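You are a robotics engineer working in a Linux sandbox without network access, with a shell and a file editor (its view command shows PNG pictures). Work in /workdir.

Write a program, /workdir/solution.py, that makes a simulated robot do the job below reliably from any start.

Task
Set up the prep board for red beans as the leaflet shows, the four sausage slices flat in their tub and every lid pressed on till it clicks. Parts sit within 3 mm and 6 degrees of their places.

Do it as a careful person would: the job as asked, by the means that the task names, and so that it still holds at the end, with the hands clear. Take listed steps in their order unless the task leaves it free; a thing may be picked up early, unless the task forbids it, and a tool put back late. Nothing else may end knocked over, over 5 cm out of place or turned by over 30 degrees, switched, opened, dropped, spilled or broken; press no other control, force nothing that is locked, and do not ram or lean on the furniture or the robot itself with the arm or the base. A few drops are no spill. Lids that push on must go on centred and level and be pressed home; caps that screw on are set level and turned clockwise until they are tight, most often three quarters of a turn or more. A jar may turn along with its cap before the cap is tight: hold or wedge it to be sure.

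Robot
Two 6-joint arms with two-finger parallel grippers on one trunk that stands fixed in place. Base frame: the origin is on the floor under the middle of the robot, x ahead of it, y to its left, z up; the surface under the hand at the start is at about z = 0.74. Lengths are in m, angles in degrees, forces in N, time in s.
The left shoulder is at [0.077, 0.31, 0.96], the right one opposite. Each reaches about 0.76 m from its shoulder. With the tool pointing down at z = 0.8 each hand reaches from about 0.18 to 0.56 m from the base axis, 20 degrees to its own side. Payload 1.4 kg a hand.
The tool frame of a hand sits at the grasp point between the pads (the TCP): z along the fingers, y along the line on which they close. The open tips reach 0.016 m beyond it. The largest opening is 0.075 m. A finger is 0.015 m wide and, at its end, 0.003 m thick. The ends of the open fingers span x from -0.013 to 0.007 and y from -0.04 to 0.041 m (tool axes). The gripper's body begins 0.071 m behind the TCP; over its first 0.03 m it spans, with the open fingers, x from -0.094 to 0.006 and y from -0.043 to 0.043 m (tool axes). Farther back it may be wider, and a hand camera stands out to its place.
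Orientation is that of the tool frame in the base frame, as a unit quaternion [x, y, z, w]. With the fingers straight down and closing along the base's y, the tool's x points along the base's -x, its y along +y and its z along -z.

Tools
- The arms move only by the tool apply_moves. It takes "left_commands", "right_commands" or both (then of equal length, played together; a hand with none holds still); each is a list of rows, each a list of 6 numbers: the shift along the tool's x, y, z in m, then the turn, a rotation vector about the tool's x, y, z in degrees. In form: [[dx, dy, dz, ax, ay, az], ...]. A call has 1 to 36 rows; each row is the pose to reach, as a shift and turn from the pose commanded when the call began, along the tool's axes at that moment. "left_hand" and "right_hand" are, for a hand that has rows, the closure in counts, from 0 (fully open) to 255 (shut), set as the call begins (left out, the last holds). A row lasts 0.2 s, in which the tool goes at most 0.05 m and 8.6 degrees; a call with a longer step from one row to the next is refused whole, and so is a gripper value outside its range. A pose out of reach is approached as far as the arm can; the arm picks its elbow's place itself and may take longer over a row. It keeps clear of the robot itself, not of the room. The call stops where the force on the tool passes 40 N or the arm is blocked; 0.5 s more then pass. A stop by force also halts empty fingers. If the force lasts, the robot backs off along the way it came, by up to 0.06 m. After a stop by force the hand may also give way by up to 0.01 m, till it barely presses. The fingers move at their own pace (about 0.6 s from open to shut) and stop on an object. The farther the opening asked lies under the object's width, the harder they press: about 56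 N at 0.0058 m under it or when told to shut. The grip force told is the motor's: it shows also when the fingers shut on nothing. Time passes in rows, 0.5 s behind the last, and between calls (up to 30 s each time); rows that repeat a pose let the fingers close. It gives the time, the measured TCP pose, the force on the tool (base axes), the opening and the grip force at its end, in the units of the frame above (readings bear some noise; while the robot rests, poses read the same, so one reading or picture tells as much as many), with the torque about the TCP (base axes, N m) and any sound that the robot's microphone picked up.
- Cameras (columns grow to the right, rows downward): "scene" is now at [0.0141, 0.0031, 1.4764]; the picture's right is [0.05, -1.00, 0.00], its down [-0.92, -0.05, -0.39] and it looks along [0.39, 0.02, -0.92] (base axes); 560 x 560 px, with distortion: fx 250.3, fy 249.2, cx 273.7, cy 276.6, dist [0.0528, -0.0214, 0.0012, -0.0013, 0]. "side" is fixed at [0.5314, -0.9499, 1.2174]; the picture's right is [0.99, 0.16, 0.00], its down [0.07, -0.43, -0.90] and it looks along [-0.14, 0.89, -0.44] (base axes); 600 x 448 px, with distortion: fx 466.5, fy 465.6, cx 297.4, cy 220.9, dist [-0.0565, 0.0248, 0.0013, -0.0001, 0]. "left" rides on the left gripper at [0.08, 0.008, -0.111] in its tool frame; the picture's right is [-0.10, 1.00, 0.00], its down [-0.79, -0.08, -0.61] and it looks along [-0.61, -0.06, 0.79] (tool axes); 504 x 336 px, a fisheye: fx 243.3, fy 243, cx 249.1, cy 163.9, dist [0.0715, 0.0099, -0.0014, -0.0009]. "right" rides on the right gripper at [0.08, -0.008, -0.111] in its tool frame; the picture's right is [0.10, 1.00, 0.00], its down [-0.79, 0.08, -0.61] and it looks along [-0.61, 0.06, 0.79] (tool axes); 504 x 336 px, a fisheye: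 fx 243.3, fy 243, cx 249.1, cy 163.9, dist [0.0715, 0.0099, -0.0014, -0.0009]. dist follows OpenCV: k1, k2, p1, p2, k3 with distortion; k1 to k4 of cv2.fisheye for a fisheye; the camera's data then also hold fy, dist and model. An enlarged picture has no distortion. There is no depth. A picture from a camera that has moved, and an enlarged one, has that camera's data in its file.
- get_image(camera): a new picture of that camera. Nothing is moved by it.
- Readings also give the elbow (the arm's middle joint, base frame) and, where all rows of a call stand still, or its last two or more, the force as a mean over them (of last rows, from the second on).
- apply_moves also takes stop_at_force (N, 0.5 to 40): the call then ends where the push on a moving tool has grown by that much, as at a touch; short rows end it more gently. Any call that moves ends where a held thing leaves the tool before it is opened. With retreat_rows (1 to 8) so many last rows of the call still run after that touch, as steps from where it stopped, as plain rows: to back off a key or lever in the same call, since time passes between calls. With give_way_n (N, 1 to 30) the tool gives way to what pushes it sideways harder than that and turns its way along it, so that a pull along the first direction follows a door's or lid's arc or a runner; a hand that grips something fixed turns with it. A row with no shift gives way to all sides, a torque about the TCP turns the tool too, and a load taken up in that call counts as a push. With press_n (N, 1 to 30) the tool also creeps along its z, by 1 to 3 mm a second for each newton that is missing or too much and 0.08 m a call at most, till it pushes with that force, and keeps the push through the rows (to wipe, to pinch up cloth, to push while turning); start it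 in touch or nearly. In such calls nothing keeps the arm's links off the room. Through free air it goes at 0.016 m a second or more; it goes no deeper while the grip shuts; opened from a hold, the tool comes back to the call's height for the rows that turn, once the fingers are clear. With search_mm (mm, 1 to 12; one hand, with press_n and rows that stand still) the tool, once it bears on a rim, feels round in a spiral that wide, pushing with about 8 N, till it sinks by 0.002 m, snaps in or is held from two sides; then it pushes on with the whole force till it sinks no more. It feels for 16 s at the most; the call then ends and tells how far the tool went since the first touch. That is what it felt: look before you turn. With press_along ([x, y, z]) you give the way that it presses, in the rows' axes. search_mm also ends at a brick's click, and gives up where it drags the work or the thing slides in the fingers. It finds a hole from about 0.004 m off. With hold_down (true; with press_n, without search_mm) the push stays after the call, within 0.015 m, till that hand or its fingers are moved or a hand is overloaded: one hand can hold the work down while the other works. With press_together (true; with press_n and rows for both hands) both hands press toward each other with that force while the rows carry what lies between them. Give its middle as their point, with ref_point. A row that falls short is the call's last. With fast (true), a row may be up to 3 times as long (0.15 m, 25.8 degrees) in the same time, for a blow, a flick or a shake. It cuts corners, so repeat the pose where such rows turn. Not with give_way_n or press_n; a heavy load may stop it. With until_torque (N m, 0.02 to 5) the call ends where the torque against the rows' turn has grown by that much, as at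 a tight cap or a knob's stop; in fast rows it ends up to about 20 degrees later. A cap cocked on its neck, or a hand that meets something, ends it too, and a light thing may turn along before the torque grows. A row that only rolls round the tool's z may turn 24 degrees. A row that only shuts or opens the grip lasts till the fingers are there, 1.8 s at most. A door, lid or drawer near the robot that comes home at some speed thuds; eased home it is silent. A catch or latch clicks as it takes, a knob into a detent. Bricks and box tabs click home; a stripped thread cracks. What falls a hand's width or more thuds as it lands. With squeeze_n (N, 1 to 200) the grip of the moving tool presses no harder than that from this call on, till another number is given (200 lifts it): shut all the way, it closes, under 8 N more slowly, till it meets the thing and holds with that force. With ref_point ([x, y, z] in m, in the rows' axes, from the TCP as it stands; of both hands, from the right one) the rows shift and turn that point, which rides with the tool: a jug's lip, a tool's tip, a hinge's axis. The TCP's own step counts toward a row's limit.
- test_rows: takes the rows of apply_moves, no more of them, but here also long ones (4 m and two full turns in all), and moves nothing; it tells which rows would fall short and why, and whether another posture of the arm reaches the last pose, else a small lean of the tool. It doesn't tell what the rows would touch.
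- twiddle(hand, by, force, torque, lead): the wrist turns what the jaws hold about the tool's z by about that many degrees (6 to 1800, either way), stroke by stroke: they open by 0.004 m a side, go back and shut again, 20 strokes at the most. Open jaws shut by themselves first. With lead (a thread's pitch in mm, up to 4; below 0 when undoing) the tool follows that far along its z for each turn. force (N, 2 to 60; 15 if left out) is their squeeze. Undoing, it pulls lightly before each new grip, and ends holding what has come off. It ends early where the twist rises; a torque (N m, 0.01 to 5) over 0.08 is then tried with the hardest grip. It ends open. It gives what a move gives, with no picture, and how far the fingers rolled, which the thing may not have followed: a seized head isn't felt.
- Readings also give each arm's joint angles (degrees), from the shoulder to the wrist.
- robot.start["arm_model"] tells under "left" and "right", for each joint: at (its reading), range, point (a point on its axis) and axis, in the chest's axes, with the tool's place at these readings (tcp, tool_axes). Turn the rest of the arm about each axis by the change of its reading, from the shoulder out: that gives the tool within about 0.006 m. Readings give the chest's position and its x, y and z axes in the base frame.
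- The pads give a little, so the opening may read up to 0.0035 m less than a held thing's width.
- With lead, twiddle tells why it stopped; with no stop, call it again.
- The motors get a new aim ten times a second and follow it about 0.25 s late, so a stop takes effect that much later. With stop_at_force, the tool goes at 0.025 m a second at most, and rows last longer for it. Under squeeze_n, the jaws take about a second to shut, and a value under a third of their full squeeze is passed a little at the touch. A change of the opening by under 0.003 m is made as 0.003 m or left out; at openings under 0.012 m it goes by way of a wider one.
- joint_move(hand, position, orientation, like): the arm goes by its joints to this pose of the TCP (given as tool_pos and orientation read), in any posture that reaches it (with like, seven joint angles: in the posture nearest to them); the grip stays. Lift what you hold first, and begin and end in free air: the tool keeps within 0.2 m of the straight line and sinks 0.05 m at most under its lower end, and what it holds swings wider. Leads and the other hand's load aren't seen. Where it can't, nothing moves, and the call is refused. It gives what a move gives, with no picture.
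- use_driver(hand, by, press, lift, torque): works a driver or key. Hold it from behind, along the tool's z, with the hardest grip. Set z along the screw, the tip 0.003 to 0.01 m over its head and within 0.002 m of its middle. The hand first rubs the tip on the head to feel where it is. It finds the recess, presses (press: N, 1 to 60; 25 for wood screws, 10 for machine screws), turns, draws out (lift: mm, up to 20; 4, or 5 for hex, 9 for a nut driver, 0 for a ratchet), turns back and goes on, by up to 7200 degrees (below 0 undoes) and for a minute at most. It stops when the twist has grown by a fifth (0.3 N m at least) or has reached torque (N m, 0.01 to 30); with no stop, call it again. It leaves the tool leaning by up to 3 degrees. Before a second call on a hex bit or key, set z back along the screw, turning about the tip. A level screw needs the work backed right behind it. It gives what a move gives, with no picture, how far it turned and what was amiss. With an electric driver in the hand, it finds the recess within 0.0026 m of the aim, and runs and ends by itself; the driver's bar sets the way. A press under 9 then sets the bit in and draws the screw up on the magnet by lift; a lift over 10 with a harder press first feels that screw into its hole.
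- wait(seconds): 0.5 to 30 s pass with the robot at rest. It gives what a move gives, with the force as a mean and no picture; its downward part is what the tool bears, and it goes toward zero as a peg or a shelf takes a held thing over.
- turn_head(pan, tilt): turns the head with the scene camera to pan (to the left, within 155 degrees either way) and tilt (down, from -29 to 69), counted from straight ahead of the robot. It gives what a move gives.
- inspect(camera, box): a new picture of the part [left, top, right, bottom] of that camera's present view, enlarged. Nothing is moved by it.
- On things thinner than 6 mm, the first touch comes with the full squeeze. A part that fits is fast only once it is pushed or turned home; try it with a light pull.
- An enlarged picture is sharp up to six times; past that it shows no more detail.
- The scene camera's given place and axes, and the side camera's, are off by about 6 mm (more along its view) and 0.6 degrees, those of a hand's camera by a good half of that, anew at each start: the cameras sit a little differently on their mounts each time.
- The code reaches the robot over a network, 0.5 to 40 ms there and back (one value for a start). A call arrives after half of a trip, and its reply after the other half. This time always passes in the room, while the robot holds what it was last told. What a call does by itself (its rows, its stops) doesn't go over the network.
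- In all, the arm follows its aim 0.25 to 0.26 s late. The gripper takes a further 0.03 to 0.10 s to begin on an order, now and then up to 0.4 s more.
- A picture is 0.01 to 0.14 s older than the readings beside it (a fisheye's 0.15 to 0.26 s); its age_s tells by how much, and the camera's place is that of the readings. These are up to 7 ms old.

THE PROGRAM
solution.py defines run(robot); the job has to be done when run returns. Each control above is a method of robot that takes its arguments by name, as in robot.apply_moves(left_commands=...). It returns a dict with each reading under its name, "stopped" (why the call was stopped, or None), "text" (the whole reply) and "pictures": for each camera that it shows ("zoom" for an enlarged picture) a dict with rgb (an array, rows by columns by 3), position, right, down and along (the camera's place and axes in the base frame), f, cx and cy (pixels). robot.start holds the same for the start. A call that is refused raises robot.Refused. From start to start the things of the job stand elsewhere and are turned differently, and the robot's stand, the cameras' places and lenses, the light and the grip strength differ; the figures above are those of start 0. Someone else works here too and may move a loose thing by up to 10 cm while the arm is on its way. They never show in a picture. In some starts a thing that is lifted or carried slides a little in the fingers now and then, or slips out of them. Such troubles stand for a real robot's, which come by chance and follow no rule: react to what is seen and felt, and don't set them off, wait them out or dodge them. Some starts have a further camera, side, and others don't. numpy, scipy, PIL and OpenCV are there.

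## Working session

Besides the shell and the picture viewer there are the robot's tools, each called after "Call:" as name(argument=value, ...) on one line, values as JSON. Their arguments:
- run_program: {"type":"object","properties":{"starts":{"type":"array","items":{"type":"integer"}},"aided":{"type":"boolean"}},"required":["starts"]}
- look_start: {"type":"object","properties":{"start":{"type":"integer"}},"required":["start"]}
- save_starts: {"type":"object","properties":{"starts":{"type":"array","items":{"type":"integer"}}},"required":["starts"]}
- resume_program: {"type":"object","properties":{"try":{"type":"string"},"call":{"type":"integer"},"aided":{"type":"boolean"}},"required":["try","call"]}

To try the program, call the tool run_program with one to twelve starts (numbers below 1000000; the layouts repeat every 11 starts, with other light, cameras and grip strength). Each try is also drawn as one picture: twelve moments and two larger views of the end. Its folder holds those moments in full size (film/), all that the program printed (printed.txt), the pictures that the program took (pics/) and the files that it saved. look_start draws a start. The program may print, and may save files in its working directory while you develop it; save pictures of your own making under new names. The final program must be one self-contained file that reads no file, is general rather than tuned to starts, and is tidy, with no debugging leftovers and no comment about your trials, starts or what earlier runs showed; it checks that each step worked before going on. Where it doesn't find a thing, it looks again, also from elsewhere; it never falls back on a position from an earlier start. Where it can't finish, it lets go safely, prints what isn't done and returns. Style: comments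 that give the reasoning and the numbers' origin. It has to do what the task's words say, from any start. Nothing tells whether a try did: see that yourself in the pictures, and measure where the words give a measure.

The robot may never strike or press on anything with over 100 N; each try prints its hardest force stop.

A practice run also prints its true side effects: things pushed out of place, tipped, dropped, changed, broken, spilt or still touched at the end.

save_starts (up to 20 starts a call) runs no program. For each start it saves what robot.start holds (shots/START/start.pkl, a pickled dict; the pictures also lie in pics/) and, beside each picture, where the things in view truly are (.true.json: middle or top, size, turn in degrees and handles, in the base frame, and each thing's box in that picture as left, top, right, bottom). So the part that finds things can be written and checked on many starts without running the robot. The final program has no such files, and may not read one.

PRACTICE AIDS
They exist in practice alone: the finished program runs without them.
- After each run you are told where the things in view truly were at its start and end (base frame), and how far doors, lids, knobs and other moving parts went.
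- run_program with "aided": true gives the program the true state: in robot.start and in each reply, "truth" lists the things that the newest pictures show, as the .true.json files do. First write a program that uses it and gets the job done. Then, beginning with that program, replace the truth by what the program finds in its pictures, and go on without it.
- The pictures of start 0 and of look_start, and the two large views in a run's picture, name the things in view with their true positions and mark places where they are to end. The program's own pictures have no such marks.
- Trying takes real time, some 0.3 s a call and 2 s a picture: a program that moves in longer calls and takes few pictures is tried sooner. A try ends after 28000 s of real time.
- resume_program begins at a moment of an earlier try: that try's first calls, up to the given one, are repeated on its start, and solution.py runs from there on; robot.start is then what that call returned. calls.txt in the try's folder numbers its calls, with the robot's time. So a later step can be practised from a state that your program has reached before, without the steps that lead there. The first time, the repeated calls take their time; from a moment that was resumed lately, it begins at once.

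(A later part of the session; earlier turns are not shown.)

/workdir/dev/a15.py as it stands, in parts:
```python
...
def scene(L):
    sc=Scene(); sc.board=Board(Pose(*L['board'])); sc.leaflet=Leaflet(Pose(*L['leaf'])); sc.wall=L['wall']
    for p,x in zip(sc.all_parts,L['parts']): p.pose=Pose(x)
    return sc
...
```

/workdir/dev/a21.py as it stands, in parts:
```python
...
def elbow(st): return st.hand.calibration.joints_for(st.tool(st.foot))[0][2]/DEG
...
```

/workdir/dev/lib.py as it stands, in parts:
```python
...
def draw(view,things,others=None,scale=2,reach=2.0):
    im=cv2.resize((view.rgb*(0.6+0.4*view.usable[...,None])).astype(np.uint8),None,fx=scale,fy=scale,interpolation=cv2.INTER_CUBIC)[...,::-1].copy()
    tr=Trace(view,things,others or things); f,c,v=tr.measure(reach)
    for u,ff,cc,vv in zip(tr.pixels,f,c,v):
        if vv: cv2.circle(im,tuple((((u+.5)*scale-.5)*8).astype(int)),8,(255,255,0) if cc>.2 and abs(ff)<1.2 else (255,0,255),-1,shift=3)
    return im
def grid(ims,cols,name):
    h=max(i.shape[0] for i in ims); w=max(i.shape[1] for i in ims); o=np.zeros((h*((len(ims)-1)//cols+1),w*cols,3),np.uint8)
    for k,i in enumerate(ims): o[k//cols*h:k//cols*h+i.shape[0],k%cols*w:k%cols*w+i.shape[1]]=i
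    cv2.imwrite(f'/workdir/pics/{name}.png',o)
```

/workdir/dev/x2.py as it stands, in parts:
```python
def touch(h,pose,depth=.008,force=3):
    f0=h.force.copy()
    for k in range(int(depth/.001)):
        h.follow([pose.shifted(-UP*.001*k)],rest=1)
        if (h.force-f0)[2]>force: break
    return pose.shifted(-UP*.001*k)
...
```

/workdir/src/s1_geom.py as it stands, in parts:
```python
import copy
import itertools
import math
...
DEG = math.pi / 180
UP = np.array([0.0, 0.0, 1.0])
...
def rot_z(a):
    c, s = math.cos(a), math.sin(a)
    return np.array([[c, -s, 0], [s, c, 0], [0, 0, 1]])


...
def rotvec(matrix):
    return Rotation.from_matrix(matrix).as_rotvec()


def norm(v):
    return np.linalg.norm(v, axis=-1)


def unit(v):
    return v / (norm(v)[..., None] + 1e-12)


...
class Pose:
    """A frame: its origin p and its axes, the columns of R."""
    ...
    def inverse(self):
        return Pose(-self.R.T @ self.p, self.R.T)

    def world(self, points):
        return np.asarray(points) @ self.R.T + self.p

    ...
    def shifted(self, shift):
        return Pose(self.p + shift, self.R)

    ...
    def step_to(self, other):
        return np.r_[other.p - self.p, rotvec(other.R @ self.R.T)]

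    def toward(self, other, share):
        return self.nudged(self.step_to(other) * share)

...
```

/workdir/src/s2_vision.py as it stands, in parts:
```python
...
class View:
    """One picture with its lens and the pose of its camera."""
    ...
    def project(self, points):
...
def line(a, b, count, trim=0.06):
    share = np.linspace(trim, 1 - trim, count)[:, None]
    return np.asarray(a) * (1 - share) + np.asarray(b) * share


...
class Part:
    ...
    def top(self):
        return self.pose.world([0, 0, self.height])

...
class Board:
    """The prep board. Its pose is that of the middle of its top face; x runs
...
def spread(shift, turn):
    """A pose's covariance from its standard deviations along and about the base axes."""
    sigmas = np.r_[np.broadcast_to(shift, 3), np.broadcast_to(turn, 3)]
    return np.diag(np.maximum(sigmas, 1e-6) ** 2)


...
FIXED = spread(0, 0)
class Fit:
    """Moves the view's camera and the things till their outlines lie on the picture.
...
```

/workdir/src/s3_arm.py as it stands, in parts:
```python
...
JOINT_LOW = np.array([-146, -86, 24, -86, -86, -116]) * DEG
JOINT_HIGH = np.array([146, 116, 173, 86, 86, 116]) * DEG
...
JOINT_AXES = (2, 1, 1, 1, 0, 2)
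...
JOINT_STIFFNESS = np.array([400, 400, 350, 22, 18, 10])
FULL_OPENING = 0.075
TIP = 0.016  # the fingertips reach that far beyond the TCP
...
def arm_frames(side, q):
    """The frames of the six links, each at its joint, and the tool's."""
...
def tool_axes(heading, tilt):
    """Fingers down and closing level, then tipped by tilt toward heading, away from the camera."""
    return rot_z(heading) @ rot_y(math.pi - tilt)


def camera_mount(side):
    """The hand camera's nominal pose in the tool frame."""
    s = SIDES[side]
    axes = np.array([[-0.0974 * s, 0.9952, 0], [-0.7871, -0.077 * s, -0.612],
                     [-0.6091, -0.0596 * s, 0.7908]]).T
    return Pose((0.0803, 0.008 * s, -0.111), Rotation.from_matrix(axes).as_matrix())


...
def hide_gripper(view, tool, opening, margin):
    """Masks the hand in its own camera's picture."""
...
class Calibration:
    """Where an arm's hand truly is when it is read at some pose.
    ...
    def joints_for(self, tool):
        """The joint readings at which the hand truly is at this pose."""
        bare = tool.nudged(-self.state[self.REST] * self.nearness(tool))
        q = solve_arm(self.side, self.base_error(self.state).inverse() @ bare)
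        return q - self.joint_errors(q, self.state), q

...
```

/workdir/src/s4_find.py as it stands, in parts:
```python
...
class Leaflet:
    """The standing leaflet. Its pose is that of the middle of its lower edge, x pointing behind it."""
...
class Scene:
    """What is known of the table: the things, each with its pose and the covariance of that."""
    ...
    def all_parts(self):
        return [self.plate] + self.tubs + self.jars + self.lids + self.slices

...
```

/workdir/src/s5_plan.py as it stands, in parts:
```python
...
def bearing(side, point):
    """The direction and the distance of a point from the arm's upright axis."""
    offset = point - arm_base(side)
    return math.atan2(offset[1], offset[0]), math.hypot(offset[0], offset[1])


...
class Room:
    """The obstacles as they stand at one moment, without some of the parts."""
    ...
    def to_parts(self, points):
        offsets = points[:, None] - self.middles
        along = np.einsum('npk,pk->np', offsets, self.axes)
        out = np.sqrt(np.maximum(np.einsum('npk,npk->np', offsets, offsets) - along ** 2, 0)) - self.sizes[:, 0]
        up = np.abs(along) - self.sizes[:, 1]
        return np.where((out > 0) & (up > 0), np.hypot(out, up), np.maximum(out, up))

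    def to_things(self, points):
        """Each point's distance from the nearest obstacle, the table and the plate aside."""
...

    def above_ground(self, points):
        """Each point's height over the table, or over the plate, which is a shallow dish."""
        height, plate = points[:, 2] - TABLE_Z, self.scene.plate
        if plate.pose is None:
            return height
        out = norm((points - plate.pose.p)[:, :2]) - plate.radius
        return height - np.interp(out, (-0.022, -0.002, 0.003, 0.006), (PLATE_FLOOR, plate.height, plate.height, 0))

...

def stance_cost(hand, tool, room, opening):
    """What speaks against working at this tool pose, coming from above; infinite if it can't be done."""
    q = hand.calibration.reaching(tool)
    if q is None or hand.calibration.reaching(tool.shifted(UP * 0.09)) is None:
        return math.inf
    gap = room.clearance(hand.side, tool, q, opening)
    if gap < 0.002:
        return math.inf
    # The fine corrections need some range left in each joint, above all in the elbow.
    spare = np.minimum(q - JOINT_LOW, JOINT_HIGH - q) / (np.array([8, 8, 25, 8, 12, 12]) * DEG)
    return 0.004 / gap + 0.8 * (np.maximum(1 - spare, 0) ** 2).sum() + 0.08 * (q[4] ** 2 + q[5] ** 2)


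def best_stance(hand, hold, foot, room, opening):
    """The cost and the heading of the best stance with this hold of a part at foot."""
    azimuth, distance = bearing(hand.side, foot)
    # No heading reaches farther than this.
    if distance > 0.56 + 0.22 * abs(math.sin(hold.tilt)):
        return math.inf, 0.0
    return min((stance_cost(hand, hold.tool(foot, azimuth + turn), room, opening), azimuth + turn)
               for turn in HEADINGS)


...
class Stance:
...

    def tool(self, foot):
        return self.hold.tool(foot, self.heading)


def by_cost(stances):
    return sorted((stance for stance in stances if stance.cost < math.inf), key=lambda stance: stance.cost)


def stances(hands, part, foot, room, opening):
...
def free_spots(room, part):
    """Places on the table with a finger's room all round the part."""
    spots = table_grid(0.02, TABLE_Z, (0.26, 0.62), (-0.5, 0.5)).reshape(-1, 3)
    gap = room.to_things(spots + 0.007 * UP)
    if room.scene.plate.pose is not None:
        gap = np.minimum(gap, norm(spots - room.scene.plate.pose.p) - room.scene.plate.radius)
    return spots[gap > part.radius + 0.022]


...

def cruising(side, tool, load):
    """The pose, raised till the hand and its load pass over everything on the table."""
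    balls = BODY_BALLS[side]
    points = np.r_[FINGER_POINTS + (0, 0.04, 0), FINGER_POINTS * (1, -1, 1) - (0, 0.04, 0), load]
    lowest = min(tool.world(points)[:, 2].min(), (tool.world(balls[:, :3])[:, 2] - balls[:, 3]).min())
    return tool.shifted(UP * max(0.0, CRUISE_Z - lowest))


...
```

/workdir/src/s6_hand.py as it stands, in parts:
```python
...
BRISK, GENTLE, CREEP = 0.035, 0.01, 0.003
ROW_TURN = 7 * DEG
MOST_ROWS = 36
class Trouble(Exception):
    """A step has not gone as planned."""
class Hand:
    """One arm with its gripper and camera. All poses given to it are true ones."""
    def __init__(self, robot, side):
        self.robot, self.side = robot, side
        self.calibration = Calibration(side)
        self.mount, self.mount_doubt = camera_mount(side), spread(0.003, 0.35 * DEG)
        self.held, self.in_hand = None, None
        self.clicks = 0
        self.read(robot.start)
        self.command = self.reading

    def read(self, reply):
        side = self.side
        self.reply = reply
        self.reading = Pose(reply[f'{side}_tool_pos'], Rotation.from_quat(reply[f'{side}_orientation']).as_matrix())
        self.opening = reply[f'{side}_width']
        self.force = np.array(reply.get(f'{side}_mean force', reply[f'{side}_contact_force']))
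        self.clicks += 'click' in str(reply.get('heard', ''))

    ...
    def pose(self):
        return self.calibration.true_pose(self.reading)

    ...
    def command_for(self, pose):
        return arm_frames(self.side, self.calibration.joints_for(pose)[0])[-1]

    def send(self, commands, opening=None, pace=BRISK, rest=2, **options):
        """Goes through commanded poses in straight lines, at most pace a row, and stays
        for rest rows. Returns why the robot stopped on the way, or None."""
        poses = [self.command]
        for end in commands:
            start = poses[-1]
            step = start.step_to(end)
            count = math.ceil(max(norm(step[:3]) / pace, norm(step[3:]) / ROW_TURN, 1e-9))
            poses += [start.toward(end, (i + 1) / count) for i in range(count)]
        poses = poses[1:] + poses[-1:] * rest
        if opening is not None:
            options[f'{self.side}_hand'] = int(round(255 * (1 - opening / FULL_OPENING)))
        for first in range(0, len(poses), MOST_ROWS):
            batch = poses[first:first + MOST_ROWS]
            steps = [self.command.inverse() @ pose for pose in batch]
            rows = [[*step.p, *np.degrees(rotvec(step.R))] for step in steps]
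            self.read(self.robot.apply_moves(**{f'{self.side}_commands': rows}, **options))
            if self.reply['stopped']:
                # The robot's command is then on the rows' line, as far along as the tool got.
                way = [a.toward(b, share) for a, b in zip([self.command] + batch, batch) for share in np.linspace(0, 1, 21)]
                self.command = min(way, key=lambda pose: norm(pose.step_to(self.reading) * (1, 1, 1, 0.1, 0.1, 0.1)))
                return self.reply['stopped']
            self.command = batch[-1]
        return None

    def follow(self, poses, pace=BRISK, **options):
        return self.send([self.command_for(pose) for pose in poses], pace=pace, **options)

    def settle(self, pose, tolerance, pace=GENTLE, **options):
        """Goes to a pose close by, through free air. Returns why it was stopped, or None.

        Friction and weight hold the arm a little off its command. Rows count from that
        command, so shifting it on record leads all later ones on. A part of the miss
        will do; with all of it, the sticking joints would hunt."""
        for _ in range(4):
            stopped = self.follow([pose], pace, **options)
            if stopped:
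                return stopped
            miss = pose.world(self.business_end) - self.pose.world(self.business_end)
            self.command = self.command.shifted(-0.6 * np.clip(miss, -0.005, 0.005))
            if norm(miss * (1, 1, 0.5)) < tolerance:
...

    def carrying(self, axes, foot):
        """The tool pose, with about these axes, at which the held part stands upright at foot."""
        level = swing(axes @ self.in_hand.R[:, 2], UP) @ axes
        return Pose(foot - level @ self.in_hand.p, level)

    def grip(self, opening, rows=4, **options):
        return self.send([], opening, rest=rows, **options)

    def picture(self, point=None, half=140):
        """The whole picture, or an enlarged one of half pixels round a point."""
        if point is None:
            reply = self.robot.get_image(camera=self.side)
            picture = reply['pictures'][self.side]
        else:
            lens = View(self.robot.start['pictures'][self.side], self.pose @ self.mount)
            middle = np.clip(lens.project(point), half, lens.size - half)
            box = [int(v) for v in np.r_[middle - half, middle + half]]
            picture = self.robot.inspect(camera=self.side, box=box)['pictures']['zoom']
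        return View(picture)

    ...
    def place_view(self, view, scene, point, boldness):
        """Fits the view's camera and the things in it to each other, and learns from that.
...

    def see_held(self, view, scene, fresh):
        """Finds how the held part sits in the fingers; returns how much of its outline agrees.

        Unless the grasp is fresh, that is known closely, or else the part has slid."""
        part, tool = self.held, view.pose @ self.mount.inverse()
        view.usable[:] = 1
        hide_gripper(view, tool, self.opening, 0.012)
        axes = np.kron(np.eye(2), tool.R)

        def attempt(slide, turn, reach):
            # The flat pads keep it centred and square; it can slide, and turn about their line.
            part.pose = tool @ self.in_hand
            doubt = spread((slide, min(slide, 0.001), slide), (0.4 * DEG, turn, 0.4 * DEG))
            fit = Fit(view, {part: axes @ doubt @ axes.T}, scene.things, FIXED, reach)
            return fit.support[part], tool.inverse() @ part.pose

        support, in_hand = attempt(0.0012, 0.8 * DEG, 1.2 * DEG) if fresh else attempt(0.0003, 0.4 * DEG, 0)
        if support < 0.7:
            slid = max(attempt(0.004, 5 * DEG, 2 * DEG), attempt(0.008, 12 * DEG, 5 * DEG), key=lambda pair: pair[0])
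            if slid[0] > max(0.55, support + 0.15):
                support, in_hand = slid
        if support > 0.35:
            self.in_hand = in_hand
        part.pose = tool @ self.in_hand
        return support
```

```bash
cd /workdir/dev; cat > rep.py <<'EOF'
from lib import *
def load(path):
    out=[]
    with open(path,'rb') as f:
        while True:
            try: out.append(pickle.load(f))
            except EOFError: return out
def restore(st):
    sc=Scene(); sc.board=Board(Pose(*st['board'][:2])); sc.board.doubt=st['board'][2]; sc.wall=st['wall']
    if st['leaflet']: sc.leaflet=Leaflet(Pose(*st['leaflet']))
    for p,x in zip(sc.all_parts,st['parts']):
        if x: p.pose,p.doubt=Pose(*x[:2]),x[2]
    h=Hand.__new__(Hand); h.side=st['side']; h.calibration=c=Calibration(h.side)
    c.state,c.doubt,c.last_view=st['cal'][0].copy(),st['cal'][1].copy(),Pose(*st['cal'][2:])
    h.mount,h.mount_doubt,h.opening,h.reading=Pose(*st['mount']),st['mount_doubt'],st['opening'],Pose(*st['reading'])
    h.held=None if st['held'] is None else sc.all_parts[st['held']]; h.in_hand=st['in_hand'] and Pose(*st['in_hand'])
    L=st['lens']; v=View(dict(rgb=cv2.imdecode(st['png'],1),f=L['focal'][0],fy=L['focal'][1],cx=L['centre'][0],cy=L['centre'][1],model=L['model'],dist=L['dist'],right=(1,0,0),down=(0,1,0),along=(0,0,1),position=(0,0,0)))
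    return sc,h,v
EOF
cat > a22.py <<'EOF'
from rep import *
ims=[]
for run in('015_start3','015_start7'):
    seen=set()
    for st in load(f'../runs/{run}/views.pkl'):
        if st['held'] is None or st['lens']['model']: continue
        sc,h,v=restore(st)
        if h.held.kind!='jar' or str(h.held) in seen: continue
        seen.add(str(h.held)); h.place_view(v,sc,st['point'],5); s=h.see_held(v,sc,False)
        im=draw(v,[h.held],sc.things,2); c=(v.project(h.held.middle)*2).astype(int)
        im=im[max(0,c[1]-230):c[1]+230,c[0]-170:c[0]+170].copy(); cv2.putText(im,f'{st["n"]} {s:.2f}',(5,20),0,.7,(0,0,255),2); ims.append(im); print(v.size,v.focal)
grid(ims,4,'m1')
EOF
python3 a22.py
```

```text
[504 504] [347.3 347.3]
[504 504] [347. 347.]
[504 504] [346.2 346.2]
[504 504] [347.4 347.4]
[504 504] [347.7 347.7]
[504 504] [347.7 347.7]
[504 504] [347.7 347.7]
[504 504] [347.7 347.7]
```

View /workdir/pics/m1.png

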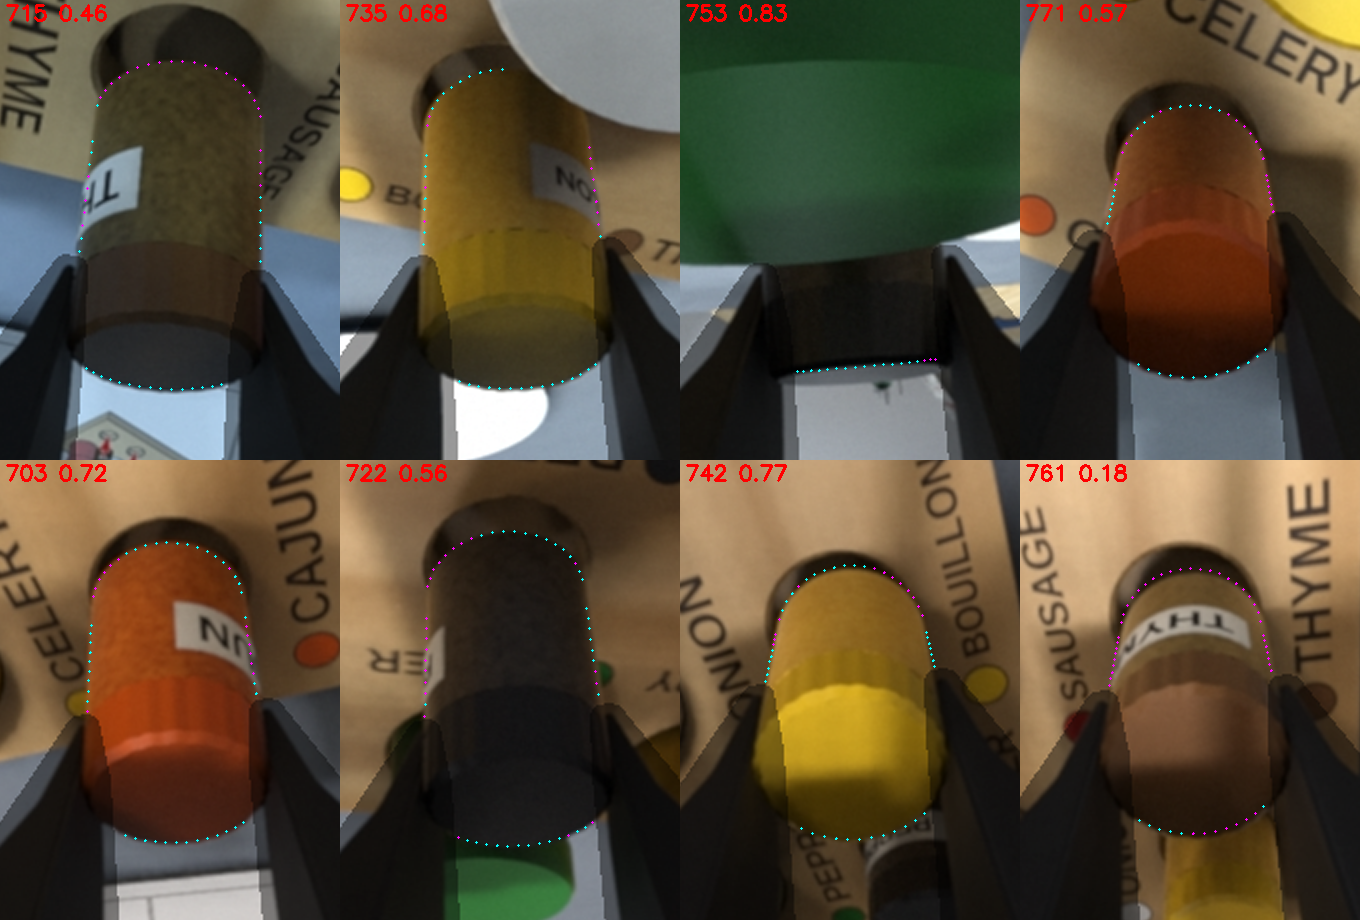

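```bash
cd /workdir; cat runs/015_start*/log.txt | grep -o "heard=.*" | sort | uniq -c; python3 - <<'EOF'
import re
p='/workdir/src/s6_hand.py'; s=open(p).read()
s=s.replace("""        self.held, self.in_hand = None, None
        self.clicks = 0""","""        self.held, self.in_hand, self.suspected = None, None, None
        self.clicks = 0""")
s=s.replace("""self.clicks += 'click' in str(reply.get('heard', ''))""","""self.clicks += any(word in str(reply.get('heard')) for word in ('snap', 'click'))""")
a=s.index("    def send(self"); b=s.index("    def carrying(")
s=s[:a]+'''    def send(self, commands, opening=None, pace=BRISK, rest=2, **options):
        """Goes through commanded poses in straight lines, at most pace a row, and stays for rest rows.

        With stop_at_force it returns whether it touched something; any other stop is trouble."""
        poses = [self.command]
        for end in commands:
            start = poses[-1]
            step = start.step_to(end)
            count = math.ceil(max(norm(step[:3]) / pace, norm(step[3:]) / ROW_TURN, 1e-9))
            poses += [start.toward(end, (i + 1) / count) for i in range(count)]
        poses = poses[1:] + poses[-1:] * rest
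        if opening is not None:
            options[f'{self.side}_hand'] = int(round(255 * (1 - opening / FULL_OPENING)))
        for first in range(0, len(poses), MOST_ROWS):
            batch = poses[first:first + MOST_ROWS]
            steps = [self.command.inverse() @ pose for pose in batch]
            rows = [[*step.p, *np.degrees(rotvec(step.R))] for step in steps]
            self.read(self.robot.apply_moves(**{f'{self.side}_commands': rows}, **options))
            reason = self.reply['stopped']
            if reason:
                # The reply tells where a stop has left the robot's command.
                way = [a.toward(b, share) for a, b in zip([self.command] + batch, batch)
                       for share in np.linspace(0, 1, 21)]
                self.command = self.reading if 'the measured one' in reason else min(
                    way, key=lambda pose: norm(pose.step_to(self.reading) * (1, 1, 1, 0.1, 0.1, 0.1)))
                if 'as much as was asked' in reason:
                    return True
                raise Trouble(f'the {self.side} hand {reason.split(";")[0]}')
            self.command = batch[-1]
        return False

    def follow(self, poses, pace=BRISK, **options):
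        return self.send([self.command_for(pose) for pose in poses], pace=pace, **options)

    def settle(self, pose, tolerance, pace=GENTLE, **options):
        """Goes to a pose close by, or till it touches something.

        Friction and weight hold the arm a little off its command. Rows count from that
        command, so shifting it on record leads all later ones on. An ever smaller part
        of the miss will do; with all of it, the sticking joints would hunt."""
        for share in (0.6, 0.5, 0.3, 0.3, 0):
            if self.follow([pose], pace, **options):
                return
            miss = pose.world(self.business_end) - self.pose.world(self.business_end)
            if norm(miss * (1, 1, 0.5)) < tolerance:
                return
            self.command = self.command.shifted(-share * np.clip(miss, -0.005, 0.005))

    def press(self, touch, most):
        """Pushes straight down ever harder from the pose touch, till a click is heard or the force is most.

        The joints yield, the wrist's above all, so that a deeper aim alone would also push
        sideways. Each joint is aimed off by just what it will yield to the wanted force."""
        q = self.calibration.joints_for(touch)[0]
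        frames = arm_frames(self.side, q)
        tip = frames[-1].world(self.business_end)
        levers = np.array([np.cross(frame.R[:, axis], tip - frame.p) for frame, axis in zip(frames, JOINT_AXES)])
        free, clicks = self.force, self.clicks
        aimed, felt, way = np.zeros(3), np.zeros(3), [frames[-1]]
        for _ in range(14):
            aimed += np.r_[np.clip(-0.5 * felt[:2], -2, 2), min(5.0, most + 1 - felt[2])]
            way.append(arm_frames(self.side, q - levers @ aimed / JOINT_STIFFNESS)[-1])
            self.send(way[-1:], pace=0.005, rest=3)
            felt = self.force - free
            slid = norm(self.pose.world(self.business_end) - touch.world(self.business_end)) > 0.018
            if slid or self.clicks > clicks or max(felt[2], self.force[2] - 3) > most:
                break
        self.send(way[::-1])

'''+s[b:]
s=s.replace('''    def grip(self, opening, rows=4, **options):
        return self.send([], opening, rest=rows, **options)
''','''    def grip(self, opening, rows=4, **options):
        """Moves the fingers and waits till they stand still, since they may begin late."""
        self.send([], opening, rest=rows, **options)
        for _ in range(4):
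            before = self.opening
            if abs(before - opening) < 0.003:
                return
            self.send([])
            if abs(self.opening - before) < 0.0008:
                return

    def has_lost_hold(self):
        return self.opening < 2 * self.held.radius - 0.008
''')
a=s.index("    def see_held(")
s=s[:a]+'''    def see_held(self, view, scene, fresh):
        """Finds how the held part sits in the fingers; returns how much of its outline agrees.

        Unless the grasp is fresh, that is known closely, or else the part has slid. Edges
        behind it can feign a slide, so one is only suspected till a second view shows the same."""
        part, tool = self.held, view.pose @ self.mount.inverse()
        view.usable[:] = 1
        hide_gripper(view, tool, self.opening, 0.012)
        axes = np.kron(np.eye(2), tool.R)

        def attempt(slide, turn, reach):
            # The flat pads keep it centred and square; it can slide, and turn about their line.
            part.pose = tool @ self.in_hand
            doubt = spread((slide, min(slide, 0.001), slide), (0.4 * DEG, turn, 0.4 * DEG))
            fit = Fit(view, {part: axes @ doubt @ axes.T}, scene.things, FIXED, reach)
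            return fit.support[part], tool.inverse() @ part.pose

        support, in_hand = attempt(0.0012, 0.8 * DEG, 1.2 * DEG) if fresh else attempt(0.0003, 0.4 * DEG, 0)
        earlier, self.suspected = self.suspected, None
        if support < 0.7:
            slid = max(attempt(0.004, 5 * DEG, 2 * DEG), attempt(0.008, 12 * DEG, 5 * DEG), key=lambda pair: pair[0])
            if slid[0] > max(0.55, support + 0.15):
                if earlier and (np.abs(earlier.step_to(slid[1])) < np.repeat((0.002, 3 * DEG), 3)).all():
                    support, in_hand = slid
                else:
                    self.suspected = slid[1]
        if support > 0.35 and not self.suspected:
            self.in_hand = in_hand
        part.pose = tool @ self.in_hand
        return support
'''
open(p,'w').write(s)

p='/workdir/src/s5_plan.py'; s=open(p).read()
s=s.replace('''    # The fine corrections need some range left in each joint, above all in the elbow.
    spare = np.minimum(q - JOINT_LOW, JOINT_HIGH - q) / (np.array([8, 8, 25, 8, 12, 12]) * DEG)
    return 0.004 / gap + 0.8 * (np.maximum(1 - spare, 0) ** 2).sum() + 0.08 * (q[4] ** 2 + q[5] ** 2)
''','''    # The fine corrections need some range left in each joint, above all in the elbow.
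    spare = np.minimum(q - JOINT_LOW, JOINT_HIGH - q) / (np.array([8, 8, 28, 8, 12, 12]) * DEG)
    cramped = np.maximum(1 - spare, 0) ** 2 @ (0.8, 0.8, 2.0, 0.8, 0.8, 0.8)
    eye = tool.world(camera_mount(hand.side).p)
    blind = room.to_parts(line(eye, foot, 12, 0.1)).min(initial=1.0) < 0.003
    return 0.004 / gap + cramped + 0.08 * (q[4] ** 2 + q[5] ** 2) + 0.6 * blind
''')
s=s.replace("def stance_cost(hand, tool, room, opening):\n    \"\"\"What speaks against working at this tool pose, coming from above; infinite if it can't be done.\"\"\"",
 "def stance_cost(hand, tool, foot, room, opening):\n    \"\"\"What speaks against working on a part at foot from this tool pose; infinite if it can't be done.\"\"\"")
s=s.replace("stance_cost(hand, hold.tool(foot, azimuth + turn), room, opening)","stance_cost(hand, hold.tool(foot, azimuth + turn), foot, room, opening)")
s=s.replace('''    def tool(self, foot):
        return self.hold.tool(foot, self.heading)
''','''    def tool(self, foot):
        return self.hold.tool(foot, self.heading)

    @property
    def stretched(self):
        """Whether the elbow is so nearly straight that the hand would be hard to steer."""
        return min(q[2] for q in self.hand.calibration.joints_for(self.tool(self.foot))) < 36 * DEG
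''')
s=s.replace('''def cruising(''','''class Drag:
    """Drawing a flat part nearer with the shut fingertips on its top. The hand lies on its
    side for this: with its camera off the table it can tilt more, and so reaches farther."""

    def __init__(self, hand, axes, pull):
        self.hand, self.axes, self.pull = hand, axes, pull

    def tool(self, foot, height):
        # A little short of the middle, so that the part trails straight.
        return Pose(foot + UP * height + unit(self.pull) * 0.005 - self.axes @ (0, 0, TIP), self.axes)


def plan_drag(hands, scene, part):
    """The best way to draw a part toward the nearer arm, or None."""
    hand = min(hands, key=lambda h: bearing(h.side, part.pose.p)[1])
    azimuth, distance = bearing(hand.side, part.pose.p)
    room, best = Room(scene, [part]), (math.inf, None)
    for veer in np.arange(-45, 46, 15) * DEG:
        # 0.65 m is within easy reach.
        lengths = np.arange(0.005, max(distance - 0.65, 0.03) / math.cos(veer), 0.005)
        way = part.pose.p - lengths[:, None] * rot_z(azimuth + veer)[:, 0]
        free = np.cumprod(room.table_room(way) > part.radius + 0.008).sum()
        if free < 3:
            continue
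        for tilt, roll, turn in itertools.product((60, 55, 50), (90, -90), (0, 15, -15)):
            drag = Drag(hand, tool_axes(azimuth + turn * DEG, tilt * DEG) @ rot_z(roll * DEG), way[free - 1] - part.pose.p)
            cost = max(stance_cost(hand, drag.tool(foot, part.height), foot, room, 0.0)
                       for foot in line(part.pose.p, way[free - 1], 4, 0))
            cost += abs(veer) + 30 * max(0.0, bearing(hand.side, way[free - 1])[1] - 0.66)
            best = min(best, (cost, drag), key=lambda pair: pair[0])
    return best[1]


def cruising(''')
s=s.replace('''    gap = room.to_things(spots + 0.007 * UP)
    if room.scene.plate.pose is not None:
        gap = np.minimum(gap, norm(spots - room.scene.plate.pose.p) - room.scene.plate.radius)
    return spots[gap > part.radius + 0.022]''','''    return spots[room.table_room(spots) > part.radius + 0.022]''')
s=s.replace('''    def above_ground(self''','''    def table_room(self, spots):
        """How much bare table there is round each of these spots on it."""
        gap, plate = self.to_things(spots + 0.007 * UP), self.scene.plate
        return gap if plate.pose is None else np.minimum(gap, norm(spots - plate.pose.p) - plate.radius)

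    def above_ground(self''')
s=s.replace('''def camera_mount''','''def camera_mount''')
open(p,'w').write(s)
p='/workdir/src/s3_arm.py'; s=open(p).read()
s=s.replace("def camera_mount(side):","@functools.cache\ndef camera_mount(side):")
open(p,'w').write(s)
p='/workdir/src/s1_geom.py'; s=open(p).read()
s=s.replace("import itertools","import functools\nimport itertools")
open(p,'w').write(s)
EOF
python3 --version; grep -h "stopped" runs/01[2-5]*/log.txt | sed 's/.*stopped in/stopped in/' | sed 's/row [0-9]*//' | cut -c1-200 | sort | uniq -c
```

```text
      8 heard=snap
Python 3.13.15
      1 [0] arrive ['stopped', 'text', 'taken', 'pictures']
      1 [0] dict_keys(['stopped', 'text', 'every is in reach', 'pictures'])
      1 [0] down20 fast ['stopped', 'text', 'taken', 'pictures']
      1 [0] down20 slow ['stopped', 'text', 'taken', 'pictures']
      1 [0] down3 ['stopped', 'text', 'taken', 'pictures']
      1 [0] side2 ['stopped', 'text', 'taken', 'pictures']
      1 [0] up3 ['stopped', 'text', 'taken', 'pictures']
      7 stopped in  (left hand): the force on the tool changed by as much as was asked; the commanded pose now lies on the row's line, as far along as the tool got
      2 stopped in  (right hand): the force on the tool changed by as much as was asked; the commanded pose now lies on the row's line, as far along as the tool got
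      1 stopped in  (right hand): the force on the tool passed its limit at 40 N (the readings are from after the stop); the commanded pose is now the measured one
```

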